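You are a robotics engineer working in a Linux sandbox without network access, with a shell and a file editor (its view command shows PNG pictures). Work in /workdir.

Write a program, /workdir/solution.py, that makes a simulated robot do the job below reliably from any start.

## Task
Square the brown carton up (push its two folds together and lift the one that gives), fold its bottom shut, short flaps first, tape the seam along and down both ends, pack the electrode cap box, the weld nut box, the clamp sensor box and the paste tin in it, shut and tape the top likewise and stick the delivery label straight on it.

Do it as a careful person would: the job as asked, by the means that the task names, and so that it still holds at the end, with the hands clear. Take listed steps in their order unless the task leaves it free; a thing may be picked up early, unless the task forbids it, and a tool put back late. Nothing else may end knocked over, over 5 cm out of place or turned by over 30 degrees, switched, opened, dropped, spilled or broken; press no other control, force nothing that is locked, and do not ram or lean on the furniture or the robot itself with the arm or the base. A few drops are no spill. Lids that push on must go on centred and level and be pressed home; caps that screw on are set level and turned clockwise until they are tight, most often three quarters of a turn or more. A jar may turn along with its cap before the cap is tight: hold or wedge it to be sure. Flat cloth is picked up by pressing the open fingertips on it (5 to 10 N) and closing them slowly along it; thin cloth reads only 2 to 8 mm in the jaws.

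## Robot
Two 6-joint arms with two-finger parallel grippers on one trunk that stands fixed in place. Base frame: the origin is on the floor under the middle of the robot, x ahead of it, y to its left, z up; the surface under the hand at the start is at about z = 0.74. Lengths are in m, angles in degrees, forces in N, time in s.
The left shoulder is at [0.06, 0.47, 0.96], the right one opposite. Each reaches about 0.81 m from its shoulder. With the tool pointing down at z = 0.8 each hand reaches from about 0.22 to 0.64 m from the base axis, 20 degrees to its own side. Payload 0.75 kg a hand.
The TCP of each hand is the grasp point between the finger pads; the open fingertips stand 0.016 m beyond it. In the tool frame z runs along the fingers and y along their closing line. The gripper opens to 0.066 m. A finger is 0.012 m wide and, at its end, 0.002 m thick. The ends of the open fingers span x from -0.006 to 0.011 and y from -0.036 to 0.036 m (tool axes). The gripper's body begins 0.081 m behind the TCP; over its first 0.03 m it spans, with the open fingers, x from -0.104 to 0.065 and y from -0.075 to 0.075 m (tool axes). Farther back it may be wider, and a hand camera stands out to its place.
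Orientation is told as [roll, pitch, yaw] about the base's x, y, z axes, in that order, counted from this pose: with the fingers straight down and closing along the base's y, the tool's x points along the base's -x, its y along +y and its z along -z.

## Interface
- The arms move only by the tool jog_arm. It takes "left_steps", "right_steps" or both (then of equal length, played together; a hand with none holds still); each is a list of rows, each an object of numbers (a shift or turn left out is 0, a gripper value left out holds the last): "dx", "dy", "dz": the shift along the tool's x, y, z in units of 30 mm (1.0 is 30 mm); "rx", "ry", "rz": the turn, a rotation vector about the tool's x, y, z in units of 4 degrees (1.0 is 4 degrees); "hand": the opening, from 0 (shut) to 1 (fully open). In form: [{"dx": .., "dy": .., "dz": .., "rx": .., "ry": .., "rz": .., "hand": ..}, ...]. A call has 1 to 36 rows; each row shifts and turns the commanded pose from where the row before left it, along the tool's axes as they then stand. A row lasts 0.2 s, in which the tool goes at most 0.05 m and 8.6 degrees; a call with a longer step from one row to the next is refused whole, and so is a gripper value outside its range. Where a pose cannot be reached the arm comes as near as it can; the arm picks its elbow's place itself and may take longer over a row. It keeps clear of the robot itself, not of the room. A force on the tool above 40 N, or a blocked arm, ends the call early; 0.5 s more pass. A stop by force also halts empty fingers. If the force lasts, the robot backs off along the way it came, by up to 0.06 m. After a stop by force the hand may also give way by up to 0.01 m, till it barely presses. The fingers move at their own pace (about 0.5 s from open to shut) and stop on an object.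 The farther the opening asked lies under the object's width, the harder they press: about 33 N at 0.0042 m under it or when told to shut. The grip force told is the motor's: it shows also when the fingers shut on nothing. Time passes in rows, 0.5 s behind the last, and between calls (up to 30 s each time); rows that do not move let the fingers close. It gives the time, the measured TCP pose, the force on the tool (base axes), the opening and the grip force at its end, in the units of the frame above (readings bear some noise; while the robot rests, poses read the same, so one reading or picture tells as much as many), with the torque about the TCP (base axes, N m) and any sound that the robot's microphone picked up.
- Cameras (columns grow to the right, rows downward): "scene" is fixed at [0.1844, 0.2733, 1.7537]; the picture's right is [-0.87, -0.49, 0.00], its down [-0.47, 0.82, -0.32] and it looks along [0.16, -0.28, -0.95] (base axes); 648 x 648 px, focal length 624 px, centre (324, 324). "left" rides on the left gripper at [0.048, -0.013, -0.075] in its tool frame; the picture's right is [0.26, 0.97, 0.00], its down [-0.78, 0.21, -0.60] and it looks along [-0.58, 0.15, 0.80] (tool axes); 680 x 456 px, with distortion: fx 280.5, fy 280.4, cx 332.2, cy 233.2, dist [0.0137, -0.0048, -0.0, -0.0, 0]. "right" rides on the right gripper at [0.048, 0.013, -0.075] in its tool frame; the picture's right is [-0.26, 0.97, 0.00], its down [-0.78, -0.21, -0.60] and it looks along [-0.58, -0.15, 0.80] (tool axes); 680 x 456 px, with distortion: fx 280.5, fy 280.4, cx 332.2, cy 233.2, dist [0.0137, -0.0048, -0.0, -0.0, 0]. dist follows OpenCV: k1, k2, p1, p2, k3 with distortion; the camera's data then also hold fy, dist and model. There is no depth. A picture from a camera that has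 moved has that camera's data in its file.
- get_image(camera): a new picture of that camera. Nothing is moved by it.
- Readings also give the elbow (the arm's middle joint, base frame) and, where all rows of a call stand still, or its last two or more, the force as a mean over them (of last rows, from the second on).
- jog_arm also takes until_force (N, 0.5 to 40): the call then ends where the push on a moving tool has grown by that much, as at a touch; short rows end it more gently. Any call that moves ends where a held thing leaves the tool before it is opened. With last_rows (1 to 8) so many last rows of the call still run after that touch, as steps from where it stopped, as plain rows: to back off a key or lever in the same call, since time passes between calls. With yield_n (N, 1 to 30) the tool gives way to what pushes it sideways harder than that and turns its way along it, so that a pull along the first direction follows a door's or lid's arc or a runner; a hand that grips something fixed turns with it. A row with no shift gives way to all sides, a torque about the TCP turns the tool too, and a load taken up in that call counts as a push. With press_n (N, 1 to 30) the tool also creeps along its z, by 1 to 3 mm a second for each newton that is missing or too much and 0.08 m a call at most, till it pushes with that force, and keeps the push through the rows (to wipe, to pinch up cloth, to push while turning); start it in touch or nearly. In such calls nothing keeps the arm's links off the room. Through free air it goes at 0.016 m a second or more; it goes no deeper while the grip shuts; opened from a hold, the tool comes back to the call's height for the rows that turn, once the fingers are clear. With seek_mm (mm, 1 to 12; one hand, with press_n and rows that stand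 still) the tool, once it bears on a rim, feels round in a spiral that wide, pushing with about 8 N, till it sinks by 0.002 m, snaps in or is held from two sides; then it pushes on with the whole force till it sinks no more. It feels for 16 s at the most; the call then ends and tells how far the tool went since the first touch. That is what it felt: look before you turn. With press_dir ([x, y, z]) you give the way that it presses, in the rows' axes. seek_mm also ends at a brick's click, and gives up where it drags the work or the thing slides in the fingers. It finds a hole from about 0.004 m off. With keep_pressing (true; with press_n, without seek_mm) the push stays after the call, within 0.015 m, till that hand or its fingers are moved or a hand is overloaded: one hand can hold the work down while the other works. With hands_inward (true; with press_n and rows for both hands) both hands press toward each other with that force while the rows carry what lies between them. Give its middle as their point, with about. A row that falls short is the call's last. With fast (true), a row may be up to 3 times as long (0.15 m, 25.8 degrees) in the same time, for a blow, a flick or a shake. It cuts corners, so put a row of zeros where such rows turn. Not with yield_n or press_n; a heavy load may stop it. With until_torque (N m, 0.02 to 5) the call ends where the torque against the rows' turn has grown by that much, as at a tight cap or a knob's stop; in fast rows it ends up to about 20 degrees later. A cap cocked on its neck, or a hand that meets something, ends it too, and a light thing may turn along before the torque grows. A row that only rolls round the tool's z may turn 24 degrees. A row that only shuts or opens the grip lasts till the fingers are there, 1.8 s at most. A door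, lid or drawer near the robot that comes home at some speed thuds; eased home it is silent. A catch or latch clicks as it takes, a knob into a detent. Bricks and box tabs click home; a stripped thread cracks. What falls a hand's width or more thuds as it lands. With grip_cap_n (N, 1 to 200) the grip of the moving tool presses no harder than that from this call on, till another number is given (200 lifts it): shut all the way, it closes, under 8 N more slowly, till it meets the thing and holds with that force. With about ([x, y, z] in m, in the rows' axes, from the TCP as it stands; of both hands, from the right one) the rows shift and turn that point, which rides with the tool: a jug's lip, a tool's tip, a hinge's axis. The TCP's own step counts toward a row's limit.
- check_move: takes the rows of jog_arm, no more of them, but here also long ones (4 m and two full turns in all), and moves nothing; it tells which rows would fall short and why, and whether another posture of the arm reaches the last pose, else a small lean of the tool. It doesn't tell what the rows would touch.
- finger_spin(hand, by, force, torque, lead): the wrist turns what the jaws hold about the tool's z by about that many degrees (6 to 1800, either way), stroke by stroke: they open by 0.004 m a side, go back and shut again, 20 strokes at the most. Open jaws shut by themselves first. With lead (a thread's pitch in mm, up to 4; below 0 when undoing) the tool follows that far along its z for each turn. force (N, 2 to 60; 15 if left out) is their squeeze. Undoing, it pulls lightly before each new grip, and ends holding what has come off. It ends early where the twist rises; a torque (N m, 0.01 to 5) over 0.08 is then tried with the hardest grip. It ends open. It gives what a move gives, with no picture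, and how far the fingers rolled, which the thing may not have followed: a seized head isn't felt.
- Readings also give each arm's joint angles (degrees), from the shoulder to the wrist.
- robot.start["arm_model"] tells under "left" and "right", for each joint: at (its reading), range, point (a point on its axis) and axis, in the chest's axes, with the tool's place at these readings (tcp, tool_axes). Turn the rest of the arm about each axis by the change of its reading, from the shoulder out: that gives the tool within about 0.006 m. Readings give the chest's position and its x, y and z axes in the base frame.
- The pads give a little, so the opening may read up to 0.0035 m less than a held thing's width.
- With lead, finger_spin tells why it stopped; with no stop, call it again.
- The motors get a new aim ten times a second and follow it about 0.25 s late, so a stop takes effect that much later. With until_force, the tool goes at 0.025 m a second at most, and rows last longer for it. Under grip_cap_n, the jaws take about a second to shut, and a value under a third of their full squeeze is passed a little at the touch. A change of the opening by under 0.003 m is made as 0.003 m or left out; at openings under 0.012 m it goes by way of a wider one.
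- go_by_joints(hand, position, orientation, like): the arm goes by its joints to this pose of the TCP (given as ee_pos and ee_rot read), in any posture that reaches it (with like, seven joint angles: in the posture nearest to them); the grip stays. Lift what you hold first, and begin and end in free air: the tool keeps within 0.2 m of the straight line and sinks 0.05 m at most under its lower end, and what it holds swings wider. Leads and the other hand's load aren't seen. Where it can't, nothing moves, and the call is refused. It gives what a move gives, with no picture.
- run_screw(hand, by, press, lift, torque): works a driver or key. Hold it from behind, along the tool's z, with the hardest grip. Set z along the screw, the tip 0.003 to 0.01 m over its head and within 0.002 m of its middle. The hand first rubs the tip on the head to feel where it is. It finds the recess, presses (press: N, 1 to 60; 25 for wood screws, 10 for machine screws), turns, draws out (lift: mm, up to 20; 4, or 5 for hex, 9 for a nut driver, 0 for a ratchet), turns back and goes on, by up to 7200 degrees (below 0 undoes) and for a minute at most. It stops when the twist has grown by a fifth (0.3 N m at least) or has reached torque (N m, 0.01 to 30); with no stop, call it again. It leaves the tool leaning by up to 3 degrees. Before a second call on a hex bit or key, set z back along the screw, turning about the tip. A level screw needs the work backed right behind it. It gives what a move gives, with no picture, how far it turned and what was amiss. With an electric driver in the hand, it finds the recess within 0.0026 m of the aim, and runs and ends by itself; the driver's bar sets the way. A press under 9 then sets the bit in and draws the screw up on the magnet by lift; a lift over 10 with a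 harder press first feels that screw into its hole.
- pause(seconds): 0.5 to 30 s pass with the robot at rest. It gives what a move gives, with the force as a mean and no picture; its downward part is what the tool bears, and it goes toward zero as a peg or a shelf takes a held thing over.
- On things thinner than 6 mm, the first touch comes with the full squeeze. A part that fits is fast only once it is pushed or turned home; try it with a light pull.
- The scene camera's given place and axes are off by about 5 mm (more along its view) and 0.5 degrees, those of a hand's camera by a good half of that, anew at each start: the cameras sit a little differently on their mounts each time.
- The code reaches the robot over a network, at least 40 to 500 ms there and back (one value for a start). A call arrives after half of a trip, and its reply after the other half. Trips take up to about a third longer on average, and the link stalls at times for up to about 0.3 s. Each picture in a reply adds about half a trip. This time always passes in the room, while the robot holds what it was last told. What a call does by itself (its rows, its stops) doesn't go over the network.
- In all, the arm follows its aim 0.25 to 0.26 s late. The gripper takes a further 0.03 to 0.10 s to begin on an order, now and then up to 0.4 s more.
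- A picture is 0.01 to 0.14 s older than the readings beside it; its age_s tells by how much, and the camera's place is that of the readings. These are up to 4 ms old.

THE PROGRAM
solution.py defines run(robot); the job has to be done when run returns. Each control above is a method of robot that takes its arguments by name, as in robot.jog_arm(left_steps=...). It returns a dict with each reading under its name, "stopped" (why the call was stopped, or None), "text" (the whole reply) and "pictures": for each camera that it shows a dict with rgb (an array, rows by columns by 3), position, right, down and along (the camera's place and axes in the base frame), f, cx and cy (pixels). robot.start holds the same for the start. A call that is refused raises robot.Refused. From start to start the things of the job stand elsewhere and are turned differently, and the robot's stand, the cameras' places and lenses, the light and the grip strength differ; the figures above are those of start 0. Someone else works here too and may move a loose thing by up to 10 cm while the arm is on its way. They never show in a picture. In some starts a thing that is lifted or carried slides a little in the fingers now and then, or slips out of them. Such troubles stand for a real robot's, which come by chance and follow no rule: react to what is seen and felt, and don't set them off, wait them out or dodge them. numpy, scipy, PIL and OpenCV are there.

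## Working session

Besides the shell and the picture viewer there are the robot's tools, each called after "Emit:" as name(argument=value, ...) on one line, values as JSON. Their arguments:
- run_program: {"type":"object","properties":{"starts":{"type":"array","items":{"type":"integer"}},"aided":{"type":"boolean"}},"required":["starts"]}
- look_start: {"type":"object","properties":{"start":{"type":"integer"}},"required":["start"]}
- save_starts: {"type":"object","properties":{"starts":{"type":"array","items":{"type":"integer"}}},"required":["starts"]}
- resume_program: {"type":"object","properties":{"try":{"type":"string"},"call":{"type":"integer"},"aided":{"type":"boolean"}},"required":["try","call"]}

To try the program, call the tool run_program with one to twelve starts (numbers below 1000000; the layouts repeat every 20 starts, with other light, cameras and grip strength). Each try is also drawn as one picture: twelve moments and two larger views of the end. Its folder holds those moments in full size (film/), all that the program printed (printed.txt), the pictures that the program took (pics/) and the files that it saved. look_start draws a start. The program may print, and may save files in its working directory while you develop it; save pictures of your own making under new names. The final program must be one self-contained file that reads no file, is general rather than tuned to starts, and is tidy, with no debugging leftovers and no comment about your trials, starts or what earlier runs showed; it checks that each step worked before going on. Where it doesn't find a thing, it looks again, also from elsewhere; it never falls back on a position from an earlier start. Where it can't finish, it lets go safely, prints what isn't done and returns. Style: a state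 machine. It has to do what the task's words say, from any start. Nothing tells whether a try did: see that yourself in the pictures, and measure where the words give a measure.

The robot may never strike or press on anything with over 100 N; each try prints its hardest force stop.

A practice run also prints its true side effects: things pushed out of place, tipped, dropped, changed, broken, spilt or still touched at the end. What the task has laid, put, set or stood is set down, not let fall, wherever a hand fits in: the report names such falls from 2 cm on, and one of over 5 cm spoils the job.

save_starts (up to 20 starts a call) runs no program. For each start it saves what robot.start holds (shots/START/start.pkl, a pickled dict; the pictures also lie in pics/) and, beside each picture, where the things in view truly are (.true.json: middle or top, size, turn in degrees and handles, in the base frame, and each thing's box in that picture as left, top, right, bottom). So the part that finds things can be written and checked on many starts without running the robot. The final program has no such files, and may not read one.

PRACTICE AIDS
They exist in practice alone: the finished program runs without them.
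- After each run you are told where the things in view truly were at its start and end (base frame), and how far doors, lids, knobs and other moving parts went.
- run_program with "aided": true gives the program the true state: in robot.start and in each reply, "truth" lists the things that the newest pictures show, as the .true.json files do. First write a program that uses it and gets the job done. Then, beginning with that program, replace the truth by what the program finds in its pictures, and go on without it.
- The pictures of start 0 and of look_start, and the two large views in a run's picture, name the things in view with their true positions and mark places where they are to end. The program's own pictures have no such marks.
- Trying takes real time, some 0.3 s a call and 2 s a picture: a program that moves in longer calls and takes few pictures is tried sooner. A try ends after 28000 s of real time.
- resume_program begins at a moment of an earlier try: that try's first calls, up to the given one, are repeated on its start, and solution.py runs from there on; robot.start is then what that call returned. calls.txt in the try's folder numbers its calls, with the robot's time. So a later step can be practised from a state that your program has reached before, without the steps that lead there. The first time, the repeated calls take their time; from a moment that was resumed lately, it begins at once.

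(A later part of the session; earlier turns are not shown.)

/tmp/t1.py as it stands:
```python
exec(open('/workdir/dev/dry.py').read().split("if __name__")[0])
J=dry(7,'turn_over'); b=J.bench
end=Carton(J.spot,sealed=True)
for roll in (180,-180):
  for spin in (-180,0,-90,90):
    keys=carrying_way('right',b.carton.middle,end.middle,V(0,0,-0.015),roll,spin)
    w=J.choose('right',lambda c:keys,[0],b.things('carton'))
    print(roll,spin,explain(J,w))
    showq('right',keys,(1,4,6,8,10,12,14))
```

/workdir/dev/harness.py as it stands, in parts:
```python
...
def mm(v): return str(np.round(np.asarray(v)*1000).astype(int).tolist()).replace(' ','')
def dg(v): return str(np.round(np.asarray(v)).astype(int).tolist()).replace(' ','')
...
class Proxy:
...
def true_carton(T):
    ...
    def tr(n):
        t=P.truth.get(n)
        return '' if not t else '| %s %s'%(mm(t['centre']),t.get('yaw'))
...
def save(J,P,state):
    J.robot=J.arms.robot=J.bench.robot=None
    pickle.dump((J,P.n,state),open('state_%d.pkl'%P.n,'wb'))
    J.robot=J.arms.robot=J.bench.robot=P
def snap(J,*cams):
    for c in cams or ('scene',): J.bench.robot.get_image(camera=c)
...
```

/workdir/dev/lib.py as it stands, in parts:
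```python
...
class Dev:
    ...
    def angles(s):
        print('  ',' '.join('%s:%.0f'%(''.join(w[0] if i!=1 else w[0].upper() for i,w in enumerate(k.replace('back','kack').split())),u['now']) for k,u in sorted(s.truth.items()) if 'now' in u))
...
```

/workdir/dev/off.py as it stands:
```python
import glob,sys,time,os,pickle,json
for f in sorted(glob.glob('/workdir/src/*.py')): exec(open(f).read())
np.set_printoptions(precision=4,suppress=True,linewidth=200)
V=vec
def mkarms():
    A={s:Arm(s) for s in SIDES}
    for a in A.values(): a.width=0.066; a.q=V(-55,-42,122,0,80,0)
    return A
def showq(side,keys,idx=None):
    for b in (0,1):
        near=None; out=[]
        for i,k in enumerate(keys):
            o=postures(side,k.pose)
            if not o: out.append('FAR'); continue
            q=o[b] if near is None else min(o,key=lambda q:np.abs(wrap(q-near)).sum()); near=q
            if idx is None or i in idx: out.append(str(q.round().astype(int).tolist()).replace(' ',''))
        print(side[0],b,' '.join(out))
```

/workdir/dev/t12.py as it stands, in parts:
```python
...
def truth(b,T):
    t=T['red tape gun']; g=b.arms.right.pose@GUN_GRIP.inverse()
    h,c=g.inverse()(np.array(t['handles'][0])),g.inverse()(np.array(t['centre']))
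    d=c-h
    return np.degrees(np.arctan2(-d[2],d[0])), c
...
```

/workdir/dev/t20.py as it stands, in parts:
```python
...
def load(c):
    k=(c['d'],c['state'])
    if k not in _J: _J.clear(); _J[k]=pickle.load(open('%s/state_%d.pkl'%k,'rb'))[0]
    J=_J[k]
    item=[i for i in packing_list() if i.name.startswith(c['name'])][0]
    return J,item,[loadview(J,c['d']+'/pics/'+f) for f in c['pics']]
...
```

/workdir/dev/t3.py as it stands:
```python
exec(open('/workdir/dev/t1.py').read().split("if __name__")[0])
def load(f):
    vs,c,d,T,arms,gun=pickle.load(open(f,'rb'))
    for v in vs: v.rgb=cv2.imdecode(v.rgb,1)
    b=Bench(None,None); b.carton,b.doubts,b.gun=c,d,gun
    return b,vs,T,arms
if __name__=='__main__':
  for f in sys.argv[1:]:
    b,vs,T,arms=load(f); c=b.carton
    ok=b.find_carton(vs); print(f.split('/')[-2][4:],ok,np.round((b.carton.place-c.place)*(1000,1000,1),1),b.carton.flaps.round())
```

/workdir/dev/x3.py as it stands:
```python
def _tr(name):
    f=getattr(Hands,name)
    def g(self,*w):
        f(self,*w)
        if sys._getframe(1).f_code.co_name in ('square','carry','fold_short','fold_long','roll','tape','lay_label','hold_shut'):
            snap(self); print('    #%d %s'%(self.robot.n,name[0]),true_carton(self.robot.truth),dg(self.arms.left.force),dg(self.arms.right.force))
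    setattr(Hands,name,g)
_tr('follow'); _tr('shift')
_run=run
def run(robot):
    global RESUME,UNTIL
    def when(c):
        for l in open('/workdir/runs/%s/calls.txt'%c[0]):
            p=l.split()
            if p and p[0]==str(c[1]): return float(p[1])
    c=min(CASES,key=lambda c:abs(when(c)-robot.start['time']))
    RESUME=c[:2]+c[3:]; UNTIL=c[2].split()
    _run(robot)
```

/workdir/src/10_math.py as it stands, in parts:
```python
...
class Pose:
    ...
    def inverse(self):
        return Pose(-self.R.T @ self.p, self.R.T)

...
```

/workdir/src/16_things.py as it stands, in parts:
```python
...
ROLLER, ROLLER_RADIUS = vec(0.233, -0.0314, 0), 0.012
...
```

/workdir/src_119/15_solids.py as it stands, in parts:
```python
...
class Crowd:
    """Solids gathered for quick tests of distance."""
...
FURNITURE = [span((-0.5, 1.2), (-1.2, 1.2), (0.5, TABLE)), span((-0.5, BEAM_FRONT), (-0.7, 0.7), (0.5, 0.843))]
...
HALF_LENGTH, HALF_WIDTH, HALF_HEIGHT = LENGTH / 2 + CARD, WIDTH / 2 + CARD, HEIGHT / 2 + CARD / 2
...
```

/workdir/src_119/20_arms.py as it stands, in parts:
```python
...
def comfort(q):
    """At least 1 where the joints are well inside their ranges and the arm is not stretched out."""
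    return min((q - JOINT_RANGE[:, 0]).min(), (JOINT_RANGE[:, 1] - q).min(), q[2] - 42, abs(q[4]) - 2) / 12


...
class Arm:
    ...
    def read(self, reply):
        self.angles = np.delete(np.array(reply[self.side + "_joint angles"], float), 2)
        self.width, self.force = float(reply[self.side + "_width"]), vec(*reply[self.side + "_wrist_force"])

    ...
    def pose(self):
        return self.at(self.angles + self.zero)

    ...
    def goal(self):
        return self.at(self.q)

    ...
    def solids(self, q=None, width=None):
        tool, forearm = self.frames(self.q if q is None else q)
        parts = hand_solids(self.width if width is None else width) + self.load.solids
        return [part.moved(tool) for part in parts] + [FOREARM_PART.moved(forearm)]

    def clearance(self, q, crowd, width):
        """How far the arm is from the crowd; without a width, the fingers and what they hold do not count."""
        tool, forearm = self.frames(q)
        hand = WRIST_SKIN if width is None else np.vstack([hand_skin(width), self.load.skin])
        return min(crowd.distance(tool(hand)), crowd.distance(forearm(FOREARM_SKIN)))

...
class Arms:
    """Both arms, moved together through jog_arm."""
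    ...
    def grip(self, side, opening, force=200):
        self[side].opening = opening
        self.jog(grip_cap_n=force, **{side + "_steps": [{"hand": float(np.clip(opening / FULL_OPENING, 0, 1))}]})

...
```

View /workdir/v/a.png

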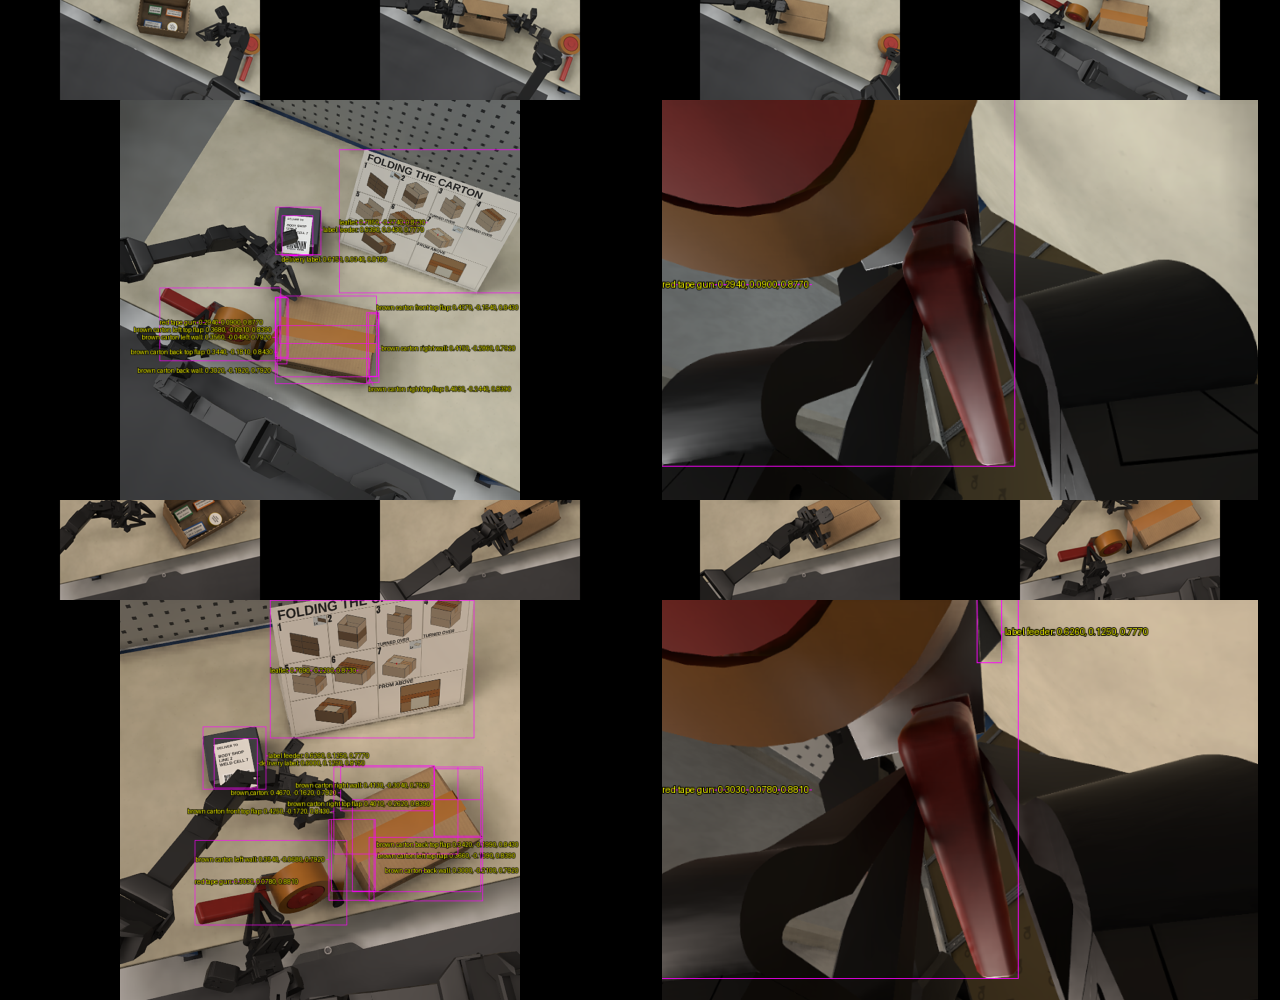

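```bash
cd /workdir; sed -n 1,214p src/20_arms.py; cat > dev/q1.py <<'E'
exec(open('/workdir/dev/t1.py').read().split("if __name__")[0])
for f in ['125_start48/state_444','125_start48/state_449','125_start48/state_469','125_start56/state_448','125_start56/state_457']:
    J,n,st=pickle.load(open('/workdir/runs/%s.pkl'%f,'rb'))
    a=J.arms.right
    print(f,a.q.round(1),a.angles.round(1),a.pose.p.round(3),a.force.round(1),'comfort %.2f'%comfort(a.q),'clear furn %.3f'%a.clearance(a.q,Crowd(FURNITURE),a.width),'left %.3f'%a.clearance(a.q,Crowd(J.arms.left.solids()),a.width), 'carton %.3f'%a.clearance(a.q,Crowd(J.bench.carton.solids()),a.width))
E
python dev/q1.py
```

```text
# ---------------------------------------------------------------- arms

UPPER_ARM, FOREARM, HAND = vec(0.06, 0, 0.3), 0.3, 0.2
JOINT_RANGE = np.array([[-165, 165], [-98, 67], [17, 173], [-168, 168], [-98, 112], [-168, 168]], float)
FRICTION = vec(0.11, 0.12, 0.36, 0.22, 0.22, 0.16)
FRICTION_PER_NM = vec(0, 0.08, 0, 0, 0, 0)
SAG_PER_NM = vec(0, 0.18, 0.06, 0.7, 0.3, 0.8)
GIVE_PER_NM = vec(0.85, 0.22, 0.25, 1.0, 0.8, 1.0)
FARTHEST_AIM = 0.048


def shoulder(side):
    return vec(0.06, -0.47 * SIDES[side], 0.96)


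def chain(side, q):
    """Tool pose, and a point on each joint's axis with that axis."""
    s = SIDES[side]
    base = turn(s * q[0] * Z)
    upper = base @ turn(q[1] * Y)
    fore = base @ turn((q[1] + q[2]) * Y)
    elbow = shoulder(side) + upper @ UPPER_ARM
    wrist = elbow + FOREARM * fore[:, 2]
    rolled = fore @ turn(s * q[3] * Z)
    R = rolled @ turn(q[4] * Y) @ turn(s * q[5] * Z)
    points = np.array([shoulder(side), shoulder(side), elbow, wrist, wrist, wrist])
    axes = np.array([s * Z, base[:, 1], base[:, 1], s * fore[:, 2], rolled[:, 1], s * R[:, 2]])
    return Pose(wrist + HAND * R[:, 2], R), points, axes


def forward(side, q):
    return chain(side, q)[0]


def postures(side, pose):
    """The joint angles that give a tool pose, whatever their ranges: with the wrist bent down, and bent up."""
    s = SIDES[side]
    w = pose.p - HAND * pose.R[:, 2] - shoulder(side)
    a, b = norm(UPPER_ARM), FOREARM
    cosine = (w @ w - a * a - b * b) / (2 * a * b)
    if abs(cosine) > 1:
        return []
    bend, crank = np.degrees(np.arccos(cosine)), heading(UPPER_ARM[[2, 0]])
    lean = heading((w[2], np.hypot(w[0], w[1]))) - heading((a + b * cosine, b * sind(bend))) - crank
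    M = (turn(heading(w) * Z) @ turn((lean + bend + crank) * Y)).T @ pose.R
    pitch = np.degrees(np.arccos(np.clip(M[2, 2], -1, 1)))
    roll, spin = heading(M[:2, 2]), heading((-M[2, 0], M[2, 1]))
    return [vec(s * heading(w), lean, bend + crank, s * wrap(roll + flip), sign * pitch, s * wrap(spin + flip))
            for flip, sign in ((0, 1), (180, -1))]


def inverse(side, pose, near=None):
    """Joint angles for a tool pose (nearest to `near`, else with the wrist bent down), or None."""
    q = min(postures(side, pose), key=lambda q: -q[4] if near is None else np.abs(q - near).sum(), default=None)
    return q if q is not None and np.all(q >= JOINT_RANGE[:, 0]) and np.all(q <= JOINT_RANGE[:, 1]) else None


class Load:
    """A thing in a hand: the tool's pose in its axes, its width there, and its solids, centre of mass and working point."""

    def __init__(self, thing, grip, width, solids, mass=0.0, centre=(0, 0, 0), point=None):
        self.thing, self.grip, self.width, self.mass = thing, grip, width, mass
        held = grip.inverse()
        self.solids, self.centre = [solid.moved(held) for solid in solids], held(centre)
        self.point = FINGERTIP if point is None else held(point)
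        self.skin = np.vstack([np.zeros((0, 3))] + [solid.skin(0.02) for solid in self.solids])


NOTHING = Load(None, Pose(), 0, [])


def weight_torques(side, q, load):
    """The torque of the arm's and its load's weight about each joint."""
    tool, points, axes = chain(side, q)
    masses = [(2, 0.8, (points[1] + points[2]) / 2), (3, 0.9, (points[2] + points[3]) / 2),
              (6, 0.75, tool(-0.015, 0, -0.105)), (6, load.mass, tool(load.centre))]
    torques = np.zeros(6)
    for joints, mass, centre in masses:
        arm = centre - points[:joints]
        torques[:joints] += 9.81 * mass * (axes[:joints, 1] * arm[:, 0] - axes[:joints, 0] * arm[:, 1])
    return torques


def push_torques(side, q, force, point):
    """The joint torques with which the tool's `point` pushes with `force`."""
    tool, points, axes = chain(side, q)
    return np.cross(axes, tool(point) - points) @ force


def comfort(q):
    """At least 1 where the joints are well inside their ranges and the arm is not stretched out."""
    return min((q - JOINT_RANGE[:, 0]).min(), (JOINT_RANGE[:, 1] - q).min(), q[2] - 42, abs(q[4]) - 2) / 12


def least_bend(a, b):
    """How near the wrist comes to being straight between two sets of joint angles."""
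    start, end = (q[4] * vec(cosd(q[3]), sind(q[3])) for q in (a, b))
    part = np.clip(start @ (start - end) / max(norm(end - start) ** 2, 1e-9), 0, 1)
    return norm(start + part * (end - start)) * (a[4] * b[4] > 0)


class Key:
    """A moment on a hand's way: the tool's pose, its opening (None holds it) and the force that it pushes with.

    `pace` is how far the tool may go in one row on its way there.
    """

    def __init__(self, pose, opening=None, push=(0, 0, 0), pace=0.015):
        self.pose, self.opening, self.push, self.pace = pose, opening, np.array(push, float), pace

    def rows_to(self, key, point):
        distance, angle = (self.pose @ Pose(point)).gap(key.pose @ Pose(point))
        shutting = 0 if None in (self.opening, key.opening) else abs(key.opening - self.opening)
        return int(np.ceil(max(distance / key.pace, angle / 5, norm(key.push - self.push) / 4, shutting / 0.008, 1) - 1e-6))

    def toward(self, key, part, point):
        pose = (self.pose @ Pose(point)).toward(key.pose @ Pose(point), part) @ Pose(-point)
        opening = key.opening if None in (self.opening, key.opening) else self.opening + part * (key.opening - self.opening)
        return Key(pose, opening, self.push + part * (key.push - self.push))


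def filled_in(keys):
    """The keys, with more of them between those that lie far apart."""
    full = keys[:1]
    for a, b in zip(keys, keys[1:]):
        distance, angle = a.pose.gap(b.pose)
        count = int(max(distance / 0.035, angle / 16)) + 1
        full += [a.toward(b, i / count, FINGERTIP) for i in range(1, count + 1)]
    return full


class Arm:
    """One arm. Its poses are true ones: the joints' zero errors, sag and friction are allowed for."""

    def __init__(self, side):
        self.side = side
        self.zero, self.shift = np.zeros(6), np.zeros(3)
        self.load = NOTHING

    def recalibrate(self, zero, shift):
        self.q = self.q + zero - self.zero
        self.zero, self.shift = zero, shift

    def read(self, reply):
        self.angles = np.delete(np.array(reply[self.side + "_joint angles"], float), 2)
        self.width, self.force = float(reply[self.side + "_width"]), vec(*reply[self.side + "_wrist_force"])

    def at(self, q):
        return forward(self.side, q) + self.shift

    def reach(self, pose, near=None):
        return inverse(self.side, pose + -self.shift, near)

    @property
    def pose(self):
        return self.at(self.angles + self.zero)

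    @property
    def goal(self):
        return self.at(self.q)

    @property
    def key(self):
        return Key(self.goal, self.opening, self.push, 0.004)

    def idle(self):
        return self.load is NOTHING and not self.push.any()

    def has_lost_load(self):
        return self.width < self.load.width - 0.008

    def take_measured(self):
        """The robot has set its command so that the arm stays where it is; that command is only roughly known."""
        self.lead, self.push, self.opening, self.adrift = np.zeros(6), np.zeros(3), None, True
        self.q = self.angles + self.zero
        self.sent = forward(self.side, self.angles - 0.65 * SAG_PER_NM * weight_torques(self.side, self.q, NOTHING))

    def command_for(self, q):
        """Step the goal to q; gives the joint angles to ask for so that the arm gets there."""
        self.lead = np.clip(self.lead + (q - self.q) / 0.2, -1, 1)
        self.q = q
        torques = weight_torques(self.side, q, self.load)
        friction = FRICTION + FRICTION_PER_NM * np.abs(torques)
        give = GIVE_PER_NM * push_torques(self.side, q, self.push, self.load.point)
        if give.any():
            give *= min(1, FARTHEST_AIM / max(norm(forward(self.side, q + give).p - forward(self.side, q).p), 1e-6))
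        return q - self.zero - SAG_PER_NM * torques + self.lead * friction + give

    def row_to(self, pose, opening):
        """The row of jog_arm that takes the command on to this pose."""
        step, self.sent = self.sent.inverse() @ pose, pose
        row = dict(zip(("dx", "dy", "dz", "rx", "ry", "rz"), np.r_[step.p / 0.03, rotvec(step.R) / 4].tolist()))
        if opening is not None:
            self.opening, row["hand"] = opening, float(np.clip(opening / FULL_OPENING, 0, 1))
        return row

    def frames(self, q):
        tool, points, axes = chain(self.side, q)
        return tool + self.shift, Pose(points[3] + self.shift, axes_zy(points[3] - points[2], axes[4]))

    def solids(self, q=None, width=None):
        tool, forearm = self.frames(self.q if q is None else q)
        parts = hand_solids(self.width if width is None else width) + self.load.solids
        return [part.moved(tool) for part in parts] + [FOREARM_PART.moved(forearm)]

    def clearance(self, q, crowd, width):
        """How far the arm is from the crowd; without a width, the fingers and what they hold do not count."""
        tool, forearm = self.frames(q)
        hand = WRIST_SKIN if width is None else np.vstack([hand_skin(width), self.load.skin])
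        return min(crowd.distance(tool(hand)), crowd.distance(forearm(FOREARM_SKIN)))

    def line(self, start, keys):
125_start48/state_444 [  82.2   60.7   58.2   90.9  -68.5 -125.6] [  81.7   60.3   58.7   93.   -68.  -123.2] [0.329 0.116 0.875] [ -1.8 -17.3  -0.3] comfort 0.52 clear furn -0.000 left 0.017 carton -0.000
125_start48/state_449 [  83.8   65.2   42.3   96.1  -71.1 -138. ] [  83.3   64.8   42.8   98.2  -70.6 -135.6] [0.317 0.146 0.905] [ -1.8 -16.2  -0.9] comfort 0.03 clear furn 0.020 left 0.013 carton 0.024
125_start48/state_469 [  86.5   65.2   44.4   98.9  -75.3 -134.4] [  86.    64.8   44.9  101.   -74.8 -132. ] [0.289 0.136 0.888] [-1.1 -8.5 -1.3] comfort 0.15 clear furn -0.005 left 0.041 carton 0.025
125_start56/state_448 [  82.    58.5   61.    92.   -68.2 -126.4] [  82.1   58.7   61.3   90.8  -67.2 -124.4] [0.327 0.108 0.876] [ -3.1 -13.4  -1. ] comfort 0.71 clear furn -0.001 left 0.015 carton -0.002
125_start56/state_457 [  84.7   62.3   47.4   97.7  -71.3 -136.2] [  84.8   62.5   47.7   96.5  -70.3 -134.2] [0.304 0.138 0.9  ] [-0.9 -2.8 -2.4] comfort 0.39 clear furn 0.007 left 0.029 carton 0.028
```

```bash
cd /workdir; python -c "
from PIL import Image
import glob
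a=Image.open('runs/125_start48/film/11_1072s.png').crop((140,150,340,300)).resize((800,600),Image.LANCZOS)
b=Image.open(sorted(glob.glob('runs/125_start56/film/*'))[-1]).crop((190,170,390,320)).resize((800,600),Image.LANCZOS)
im=Image.new('RGB',(1600,600)); im.paste(a,(0,0)); im.paste(b,(800,0)); im.save('v/a.png')
"; grep -n "FURNITURE" src/15_solids.py src/16_things.py; grep -n -A6 "^FURNITURE" src/1*.py; grep -n -B1 -A3 "^GUN_\|^ROLLER" src/16_things.py | head -50
```

```text
src/15_solids.py:65:FURNITURE = [span((-0.5, 1.2), (-1.2, 1.2), (0.5, TABLE)), span((-0.5, BEAM_FRONT), (-0.7, 0.7), (0.5, 0.843))]
src/15_solids.py:65:FURNITURE = [span((-0.5, 1.2), (-1.2, 1.2), (0.5, TABLE)), span((-0.5, BEAM_FRONT), (-0.7, 0.7), (0.5, 0.843))]
src/15_solids.py-66-
src/15_solids.py-67-
src/15_solids.py-68-def hand_skin(width):
src/15_solids.py-69-    finger = FINGER_SKIN + Y * width / 2
src/15_solids.py-70-    return np.vstack([WRIST_SKIN, finger, finger * (1, -1, 1)])
src/15_solids.py-71-
46-# The tape gun's axes: x from the middle of its handle to its head, z up as it lies on its side.
47:GUN_PARTS = [span((-0.06, 0.08), (-0.014, 0.014), (-0.018, 0.018)), span((0.17, 0.246), (-0.045, 0.0), (-0.028, 0.028)),
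48-             *(Solid(level((0.127, 0.026, 0), angle), (0.1, 0.041, 0.052)) for angle in (0, 45, 90, 135))]
49:GUN_MASS, GUN_CENTRE, GUN_DROOPS = 0.4, vec(0.113, 0.01, 0), (22, 43)
50:ROLLER, ROLLER_RADIUS = vec(0.233, -0.0314, 0), 0.012
51:GUN_GRIP, GUN_GRIP_REVERSED = (Pose((0.05, 0, 0.005), turn(yaw * Z) @ DOWN) for yaw in (180, 0))
52:GUN_TAIL, GUN_NOSE = vec(-0.02, 0, 0), vec(0.246, 0, -0.028)
53:GUN_RESTS = {"on its side": Pose(0.029 * Z), "upside down": Pose(0.022 * Z, turn(180 * X)), "on edge": Pose(0.017 * Z, turn(-6.5 * Y) @ turn(90 * X))}
54:GUN_COLOURS = {"on its side": "red", "upside down": "gun", "on edge": "gun"}
55-
56-
57-def gun_resting(place, rest="on its side"):
```

View /workdir/v/a.png

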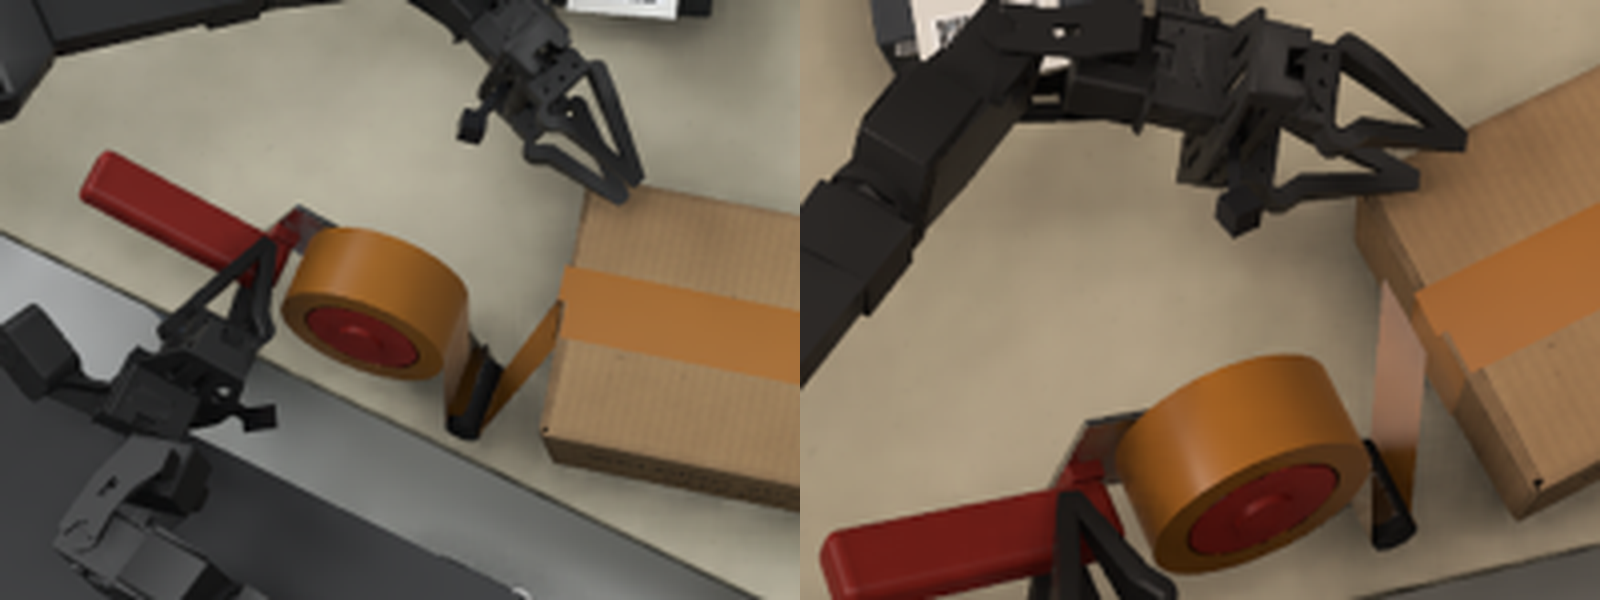

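```bash
cd /workdir; ls dev; cat > dev/x4.py <<'E'
def trace(J,P,every=1,cams=('scene',)):
    fo=Arms.follow
    def follow(self,**tr):
        if 'right' not in tr: return fo(self,**tr)
        n=len(next(iter(tr.values())))
        for i in range(0,n,every):
            try: fo(self,**{s:k[i:i+every] for s,k in tr.items()})
            finally:
                if cams: snap(J,*cams)
                a=self.right; c=J.bench.carton
                g=c.pose.inverse()@a.pose@a.load.grip.inverse(); r=g(ROLLER)
                gg=c.pose.inverse()@a.goal@a.load.grip.inverse()
                T=P.truth.get('red tape gun',{})
                print('     #%d k%d roller[%.0f %.0f %.0f] goal[%.0f %.0f] lean%.0f F%s q%s furn%.0f'%(P.n,min(i+every,n)-1,r[0]*1000,(abs(r[1])-HALF_LENGTH-ROLLER_RADIUS)*1000,(r[2]-HALF_HEIGHT)*1000,(abs(gg(ROLLER)[1])-HALF_LENGTH-ROLLER_RADIUS)*1000,(gg(ROLLER)[2]-HALF_HEIGHT)*1000,
                      np.degrees(np.arctan2(-g.R[1,0],-g.R[2,0])),dg(a.force),dg(a.angles),1000*a.clearance(a.angles+a.zero,Crowd(FURNITURE),None)),true_carton(P.truth)[:16],mm(T.get('centre',0)),T.get('tilt'))
    Arms.follow=follow
    return lambda: setattr(Arms,'follow',fo)
E
cat dev/x3.py dev/x4.py > dev/x34.py; cat dev/b.sh; dev/b.sh None "" 1 "CASES=[('125_start48',430,'return_gun recover')]; TRACE={'tape':(1,('scene',))}" x34.py
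```

```text
b.sh
cal1.py
cal2.py
col.py
core.py
crop.py
design.py
det1.py
det2.py
det3.py
det4.py
det5.py
det6.py
det7.py
dr.sh
dry.py
drylabel.py
e1.py
e10.py
e11.py
e12.py
e13.py
e14.py
e15.py
e16.py
e17.py
e18.py
e19.py
e2.py
e20.py
e21.py
e22.py
e23.py
e24.py
e25.py
e26.py
e27.py
e28.py
e29.py
e2b.py
e3.py
e4.py
e5.py
e6.py
e7.py
e8.py
e9.py
ed.py
edges.pkl
fit.py
fit2.py
fit3.py
fric.py
g1.py
g2.py
harness.py
hooks.py
itemcases.pkl
lay.py
lay0.pkl
lay1.pkl
lay10.pkl
lay11.pkl
lay12.pkl
lay13.pkl
lay14.pkl
lay15.pkl
lay16.pkl
lay17.pkl
lay18.pkl
lay19.pkl
lay2.pkl
lay2.py
lay3.pkl
lay4.pkl
lay5.pkl
lay6.pkl
lay7.pkl
lay8.pkl
lay9.pkl
laydraw.py
laydraw2.py
lg.sh
lib.py
mk.sh
mk2.sh
mont.py
multi.py
off.py
ov.py
pt.py
pv.py
q1.py
sfm.py
sh.py
sp.py
spot.py
spot2.py
spot3.py
spot4.py
stiff.py
t1.py
t10.py
t11.py
t12.py
t13.py
t14.py
t15.py
t16.py
t2.py
t20.py
t21.py
t22.py
t23.py
t24.py
t25.py
t26.py
t27.py
t28.py
t3.py
t40.py
t41.py
t42.py
t43.py
t44.py
t45.out
t45.py
t9.py
top.py
two.sh
vis.py
x1.py
x10.py
x11.py
x12.py
x13.py
x14.py
x15.py
x16.py
x17.py
x18.py
x2.py
x3.py
x4.py
x5.py
x6.py
x7.py
x8.py
x9.py
#!/bin/bash
# b.sh "RESUME" "UNTIL" RECOVER ["python line"] [extra.py] : development build
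cd /workdir; { cat src/*.py dev/harness.py; [ -n "$5" ] && cat dev/$5; echo "RESUME=${1:-None}"; echo "UNTIL='$2'.split()"; echo "RECOVER=${3:-0}"; echo "$4"; } > solution.py; python3 -m py_compile solution.py
```

Emit:
resume_program(try="125_start48", call=430, aided=true)

```text
start 48: the program ran to its end; ended at 1064 s after 106 calls; force stops 1, the hardest at 40 N; side effects: spares gun is still touched; spares front top is still touched; picture: runs/126_start48/film.png
truly, at the start (base frame, m): brown carton middle [0.458, -0.188, 0.742], turned -84.0 degrees; electrode cap box middle [0.464, 0.015, 0.754], turned 10.0 degrees; brown carton inside top [0.413, -0.192, 0.828], turned -84.0 degrees; weld nut box middle [0.34, 0.215, 0.759], turned -165.0 degrees; clamp sensor box middle [0.403, 0.118, 0.757], turned -150.0 degrees; paste tin middle [0.544, 0.246, 0.758], turned -75.0 degrees; delivery label middle [0.615, 0.034, 0.815], turned -69.0 degrees; brown carton left bottom flap middle [0.365, -0.162, 0.749], turned to 0.0 degrees (shut 90.0, open 0.0); brown carton front bottom flap middle [0.364, -0.197, 0.742], turned to 0.0 degrees (shut 90.0, open 0.0); brown carton left wall middle [0.454, -0.153, 0.749], turned to 2.0 degrees (shut 90.0, open 0.0); label feeder middle [0.639, 0.043, 0.777], turned -69.0 degrees; brown carton left top flap middle [0.544, -0.144, 0.749], turned to 0.0 degrees (shut 90.0, open 0.0); brown carton back bottom flap middle [0.381, -0.366, 0.752], turned to 0.0 degrees (shut 90.0, open 0.0); brown carton front top flap middle [0.551, -0.178, 0.742], turned to 0.0 degrees (shut 90.0, open 0.0); brown carton back wall middle [0.474, -0.357, 0.752], turned to 178.0 degrees (shut 90.0, open 0.0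); brown carton back top flap middle [0.568, -0.348, 0.752], turned to 0.0 degrees (shut 90.0, open 0.0)
truly, at the end (base frame, m): brown carton middle [0.469, -0.143, 0.792], turned -76.0 degrees; delivery label middle [0.615, 0.034, 0.815], turned -69.0 degrees; red tape gun middle [0.334, 0.067, 0.872], turned -82.0 degrees; brown carton left top flap middle [0.368, -0.09, 0.839], turned to 89.9 degrees (shut 90.0, open 0.0); brown carton left wall middle [0.355, -0.049, 0.792], turned to 87.8 degrees (shut 90.0, open 0.0); brown carton front top flap middle [0.427, -0.153, 0.843], turned to 90.2 degrees (shut 90.0, open 0.0); brown carton back top flap middle [0.344, -0.181, 0.843], turned to 90.0 degrees (shut 90.0, open 0.0); brown carton right top flap middle [0.403, -0.244, 0.839], turned to 89.9 degrees (shut 90.0, open 0.0); brown carton back wall middle [0.302, -0.191, 0.792], turned to 92.2 degrees (shut 90.0, open 0.0); label feeder middle [0.639, 0.043, 0.777], turned -69.0 degrees; brown carton right wall middle [0.415, -0.285, 0.792], turned to 87.8 degrees (shut 90.0, open 0.0); leaflet middle [0.785, -0.274, 0.873], turned -86.0 degrees
truly, parts that move: brown carton left bottom flap turns from 90 (shut) to 0 (open) degrees: 0 at the start, 0 to 95.3 on the way, 89.7 at the end; brown carton front bottom flap turns from 90 (shut) to 0 (open) degrees: 0 at the start, 0 to 90.3 on the way, 90 at the end; brown carton left wall turns from 90 (shut) to 0 (open) degrees: 2 at the start, 2 to 135 on the way, 87.8 at the end; brown carton left top flap turns from 90 (shut) to 0 (open) degrees: 0 at the start, 0 to 95.6 on the way, 89.9 at the end; brown carton back bottom flap turns from 90 (shut) to 0 (open) degrees: 0 at the start, 0 to 90.3 on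 the way, 90 at the end; brown carton front top flap turns from 90 (shut) to 0 (open) degrees: 0 at the start, -1.5 to 90.3 on the way, 90.2 at the end; brown carton back wall turns from 90 (shut) to 0 (open) degrees: 178 at the start, 45 to 178 on the way, 92.2 at the end; brown carton back top flap turns from 90 (shut) to 0 (open) degrees: 0 at the start, -7.2 to 90.3 on the way, 90 at the end
```

```bash
cd /workdir; cut -c1-170 runs/126_start48/log.txt | sed 's/^ *//'
```

```text
#430 t0 cpu0 pic0 == tape
#430 enter r 0.4 (-50,0)
#434 t988 carton ok (391,-168,14.3) sp92 [90,84,89,84] | (385,-167,14.4) z792 sp87.8 b[90,0,90,90] t[90,90,90,90]
#434 t988 grip ok [0,-1,0] [1.2 2.5 0.8]
#434 enter r 0.3 (-50,0)
#437 k0 roller[-1 30 -39] goal[30 -35] lean-49 F[6,0,-17] q[-18,25,147,-32,-80,57] furn60 (385,-167,14.4)  [459,-461,859] 88
#439 k1 roller[1 5 -37] goal[2 -37] lean-49 F[5,-3,-5] q[-12,25,150,-26,-82,55] furn60 (385,-167,14.4)  [453,-437,861] 89
NOTE #440 t996 heard: rip
#441 k2 roller[-3 -0 -45] goal[-0 -37] lean-47 F[5,-8,-4] q[-11,25,150,-25,-82,52] furn60 (385,-167,14.4)  [451,-431,859] 89
#443 k3 roller[-3 -0 -45] goal[0 -37] lean-47 F[5,-7,-4] q[-11,25,150,-25,-82,52] furn60 (385,-167,14.4)  [451,-431,859] 89
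#445 k4 roller[-1 0 -37] goal[2 -37] lean-49 F[-4,2,-3] q[-12,25,150,-25,-82,55] furn60 (385,-167,14.4)  [451,-434,860] 89
#447 k5 roller[-1 3 -32] goal[2 -28] lean-49 F[4,-2,-18] q[-12,23,150,-25,-80,56] furn60 (385,-167,14.4)  [451,-437,865] 88
NOTE #448 t1000 heard: rip
#449 k6 roller[-4 0 -39] goal[0 -28] lean-47 F[7,-9,-12] q[-11,23,150,-25,-80,53] furn60 (385,-167,14.4)  [450,-432,863] 88
#451 k7 roller[-4 -0 -39] goal[0 -28] lean-47 F[7,-9,-11] q[-11,23,150,-25,-80,53] furn60 (385,-167,14.4)  [450,-432,863] 88
#453 k8 roller[-3 0 -32] goal[2 -28] lean-49 F[-2,1,-6] q[-12,23,150,-26,-80,56] furn60 (385,-167,14.4)  [450,-435,865] 88
#455 k9 roller[-1 3 -23] goal[2 -19] lean-49 F[5,-2,-18] q[-12,20,151,-25,-79,57] furn60 (385,-167,14.4)  [451,-437,874] 88
NOTE #456 t1005 heard: rip
#457 k10 roller[-4 -0 -31] goal[-0 -19] lean-47 F[7,-9,-15] q[-11,20,151,-26,-78,54] furn60 (385,-167,14.4)  [450,-432,871] 88
#459 k11 roller[-4 -0 -31] goal[0 -19] lean-47 F[8,-9,-15] q[-11,20,151,-26,-78,54] furn60 (385,-167,14.4)  [450,-431,871] 88
#461 k12 roller[-3 1 -23] goal[2 -19] lean-49 F[-1,0,-11] q[-12,20,151,-26,-78,57] furn60 (385,-167,14.4)  [449,-436,873] 88
#463 k13 roller[-1 2 -14] goal[2 -10] lean-49 F[5,0,-18] q[-12,18,151,-26,-77,58] furn60 (385,-167,14.4)  [451,-436,882] 88
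#465 k14 roller[-4 -1 -22] goal[-0 -10] lean-47 F[9,-7,-12] q[-11,18,151,-25,-76,55] furn60 (385,-167,14.5)  [450,-431,880] 88
#467 k15 roller[-4 -1 -23] goal[-0 -10] lean-47 F[7,-7,-13] q[-11,18,151,-26,-76,55] furn60 (385,-167,14.5)  [450,-431,880] 88
#469 k16 roller[-3 1 -15] goal[2 -10] lean-49 F[-2,2,-9] q[-12,18,151,-26,-76,58] furn60 (385,-167,14.5)  [450,-436,882] 88
#471 k17 roller[-2 2 -8] goal[2 -2] lean-49 F[3,-2,-17] q[-12,16,151,-26,-75,59] furn60 (385,-167,14.5)  [451,-437,888] 88
NOTE #472 t1015 heard: rip
#473 k18 roller[-5 -2 -14] goal[0 -2] lean-47 F[8,-10,-10] q[-11,15,151,-26,-74,56] furn60 (385,-167,14.5)  [449,-431,887] 88
#475 k19 roller[-5 -2 -14] goal[0 -2] lean-47 F[9,-9,-10] q[-11,15,151,-26,-74,56] furn60 (385,-167,14.5)  [449,-431,887] 88
#477 k20 roller[-4 1 -7] goal[2 -2] lean-50 F[-1,0,-13] q[-12,15,151,-26,-74,59] furn60 (385,-167,14.5)  [449,-436,888] 88
#478 f (385,-167,14.5) z792 sp87.8 b[90,0,90,90] t[90,90,90,90] [-1,-1,24] [-1,0,-13]
NOTE #479 t1018 heard: rip
#480 k0 roller[-2 -7 13] goal[0 12] lean-50 F[6,-5,-15] q[-11,12,151,-27,-72,61] furn60 (385,-167,14.5)  [450,-429,907] 89
#482 k1 roller[-1 -16 25] goal[-4 22] lean-41 F[10,-2,-14] q[-4,0,153,-20,-62,54] furn60 (385,-167,14.5)  [446,-409,940] 89
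#484 k2 roller[-5 -31 18] goal[-22 22] lean-16 F[1,1,-14] q[21,-13,152,11,-45,13] furn60 (385,-167,14.5)  [428,-353,980] 88
NOTE #485 t1023 heard: rip
#486 k3 roller[-1 -39 15] goal[-26 12] lean-9 F[-5,-7,10] q[30,-12,150,25,-47,-3] furn60 (385,-167,14.5)  [424,-330,985] 88
NOTE #487 t1026 heard: rip, rip, rip
#488 k4 roller[-1 -126 14] goal[-136 12] lean-9 F[-1,-7,8] q[55,-3,140,55,-57,-20] furn60 (385,-167,14.5)  [398,-226,985] 88
#489 f (385,-167,14.5) z792 sp87.8 b[90,0,90,90] t[90,90,90,90] [-1,-2,24] [-1,-7,8]
#491 s (385,-167,14.5) z792 sp87.8 b[90,0,90,90] t[90,90,90,90] [8,-10,-5] [-1,-6,8]
#491 enter l 0.6 (0.072,-34,70)
#494 f (385,-167,14.5) z792 sp87.8 b[90,0,90,90] t[90,90,90,90] [4,-2,16] [0,-4,7]
NOTE #495 t1038 heard: rip, rip, rip
#496 k0 roller[3 -17 12] goal[-20 12] lean-7 F[-2,-9,10] q[70,11,121,71,-64,-34] furn60 (385,-166,14.6)  [371,-114,987] 88
#498 k1 roller[-1 -6 18] goal[-7 19] lean12 F[-3,-12,-3] q[75,18,105,80,-65,-64] furn60 (385,-166,14.6)  [360,-59,1005] 88
#500 k2 roller[-1 5 11] goal[2 14] lean30 F[-2,-13,-3] q[78,30,89,85,-67,-88] furn60 (385,-166,14.6)  [351,-4,997] 86
#502 k3 roller[-0 10 1] goal[7 5] lean47 F[-2,-16,-2] q[81,42,73,89,-68,-109] furn60 (385,-166,14.6)  [343,43,972] 85
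#504 k4 roller[-0 12 -21] goal[10 -16] lean65 F[-2,-20,1] q[82,57,57,91,-70,-129] furn39 (385,-166,14.6)  [334,80,922] 83
NOTE #505 t1046 heard: rip
#506 k5 roller[2 -1 -24] goal[-0 -16] lean64 F[2,28,-11] q[81,55,62,90,-70,-126] furn46 (385,-166,14.6)  [342,66,922] 84
#507 f (385,-166,14.6) z792 sp87.8 b[90,0,90,90] t[90,90,90,90] [3,-2,16] [2,28,-11]
#509 k0 roller[2 -1 -24] goal[-1 -16] lean64 F[3,21,-13] q[81,54,62,90,-70,-126] furn46 (385,-166,14.6)  [342,67,922] 84
#511 k1 roller[2 -1 -32] goal[-1 -29] lean64 F[-2,-4,1] q[82,55,62,89,-70,-125] furn40 (385,-166,14.6)  [340,67,911] 84
#513 k2 roller[-0 4 -34] goal[4 -29] lean65 F[-2,-19,1] q[82,57,60,90,-70,-126] furn36 (385,-166,14.6)  [336,73,909] 83
NOTE #514 t1051 heard: rip
#515 k3 roller[2 -1 -38] goal[-1 -29] lean64 F[2,27,-12] q[81,56,62,90,-70,-124] furn41 (385,-167,14.5)  [342,66,908] 84
#517 k4 roller[2 -1 -37] goal[-1 -29] lean64 F[2,14,-11] q[81,56,62,90,-70,-124] furn41 (385,-167,14.5)  [342,66,908] 84
#519 k5 roller[2 -2 -45] goal[-1 -42] lean65 F[-4,-13,2] q[82,57,62,89,-70,-124] furn36 (385,-167,14.5)  [340,68,899] 84
#521 k6 roller[-1 6 -47] goal[4 -42] lean65 F[-1,-7,0] q[82,58,59,90,-70,-126] furn32 (385,-167,14.5)  [336,74,896] 83
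NOTE #522 t1056 heard: snap, rip
#523 k7 roller[2 -2 -51] goal[-1 -42] lean64 F[1,27,-13] q[81,57,62,89,-70,-122] furn34 (385,-167,14.5)  [341,65,894] 84
#525 k8 roller[2 -2 -51] goal[-1 -42] lean64 F[2,13,-12] q[81,57,62,89,-70,-123] furn33 (385,-167,14.5)  [341,66,894] 84
#527 k9 roller[2 -2 -59] goal[-1 -55] lean65 F[-3,-16,2] q[82,59,61,89,-70,-123] furn23 (385,-167,14.5)  [340,67,884] 84
#529 k10 roller[-0 4 -59] goal[4 -55] lean65 F[-2,-19,1] q[82,60,59,90,-70,-124] furn23 (385,-167,14.5)  [337,73,884] 83
NOTE #530 t1061 heard: rip
#531 k11 roller[1 -2 -64] goal[-1 -55] lean64 F[2,27,-13] q[81,59,61,89,-70,-121] furn21 (385,-167,14.5)  [342,65,881] 84
#532 f (385,-167,14.5) z792 sp87.8 b[90,0,90,90] t[90,90,90,90] [1,-1,16] [2,27,-13]
#534 k0 roller[0 3 -60] goal[4 -55] lean65 F[-3,-20,2] q[82,60,60,89,-70,-123] furn21 (385,-167,14.5)  [336,72,883] 84
STOP #535 t1063 stopped in row 3 (right hand): the force on the tool passed its limit at 40 N (the readings are from after the stop); the commanded pose is now the mea
#536 k1 roller[-7 9 -80] goal[9 -80] lean60 F[-1,-13,0] q[82,59,62,90,-70,-117] furn15 (385,-167,14.5)  [334,67,872] 83
FAILED #536 stopped in row 3 (right hand): the force on the tool passed its limit at 40 N (the readings are from after the stop); the commanded pose is now the measure
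tape: stopped in row 3 (right hand): the force on the tool passed its limit at 40 N (the readings are from after the stop); the commanded pose is now the measured one
#536 t1063 cpu2 pic55 == recover
end #536 t1063 cpu2
```

```bash
cd /workdir; ls runs/125_start48 | grep gun_; cat dev/pv.py; f=$(ls runs/125_start48 | grep gun_ | head -1); python dev/pv.py 125_start48/${f%.pkl}:1; grep -h -E "== (tape|return_gun|recover)|heard" runs/125_start{40,44,47,49,52,54,57}/log.txt | awk '/== tape/{printf "\n"; on=1; next} /==/{on=0} on{sub(/.*heard: /,""); gsub(/rip/,"r"); gsub(/, /,""); printf "%s | ", $0}'
```

```text
gun_157.pkl
gun_160.pkl
gun_37.pkl
gun_40.pkl
gun_418.pkl
gun_422.pkl
import sys
exec(open('/workdir/dev/t3.py').read().split("if __name__=='__main__':\n  for")[0])
from PIL import Image
ims=[]
for a in sys.argv[1:]:
    f,_,idx=a.partition(':')
    b,vs,T,arms=load('/workdir/runs/'+f+'.pkl')
    for i in (map(int,idx) if idx else range(len(vs))): ims.append(vs[i].rgb)
M=np.zeros((456*((len(ims)+1)//2),1360,3),np.uint8)
for k,im in enumerate(ims):
    if im.shape[0]>456: im=im[100:556]
    M[k//2*456:k//2*456+456,k%2*680:k%2*680+im.shape[1]]=im
Image.fromarray(M).save('/workdir/v/a.png')

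rrr | rr | rrrr | rrr | r | snap | 
rrr | r | rrr | rrrr | rsnaprr | snap | 
rr | rrrr | rrr | r | snap | 
rsnaprsnaprsnaprsnap | r | rrr | rrr | rsnaprr | snap | 
rrr | r | rrrr | rrrr | snap | 
rrr | r | rrr | rrr | rsnapr | snap | 
rrr | r | rrrr | rrrr | r | snap | 
rrr | r | rrrr | rrrr | snapr | snap | 
rrr | r | rrrr | rrrr | r | snap | 
rrrr | r | rrrr | rr | rsnapr | snap | 
rrrr | r | rrrr | rrrr | r | snap | 
rrrr | r | rrrr | rrrr | rsnapr | snap | 
rr | rrrr | rrrr | r | snap | 
rsnaprsnaprsnaprsnap | r | rrr | rrrr | rsnaprr | snap | 
```

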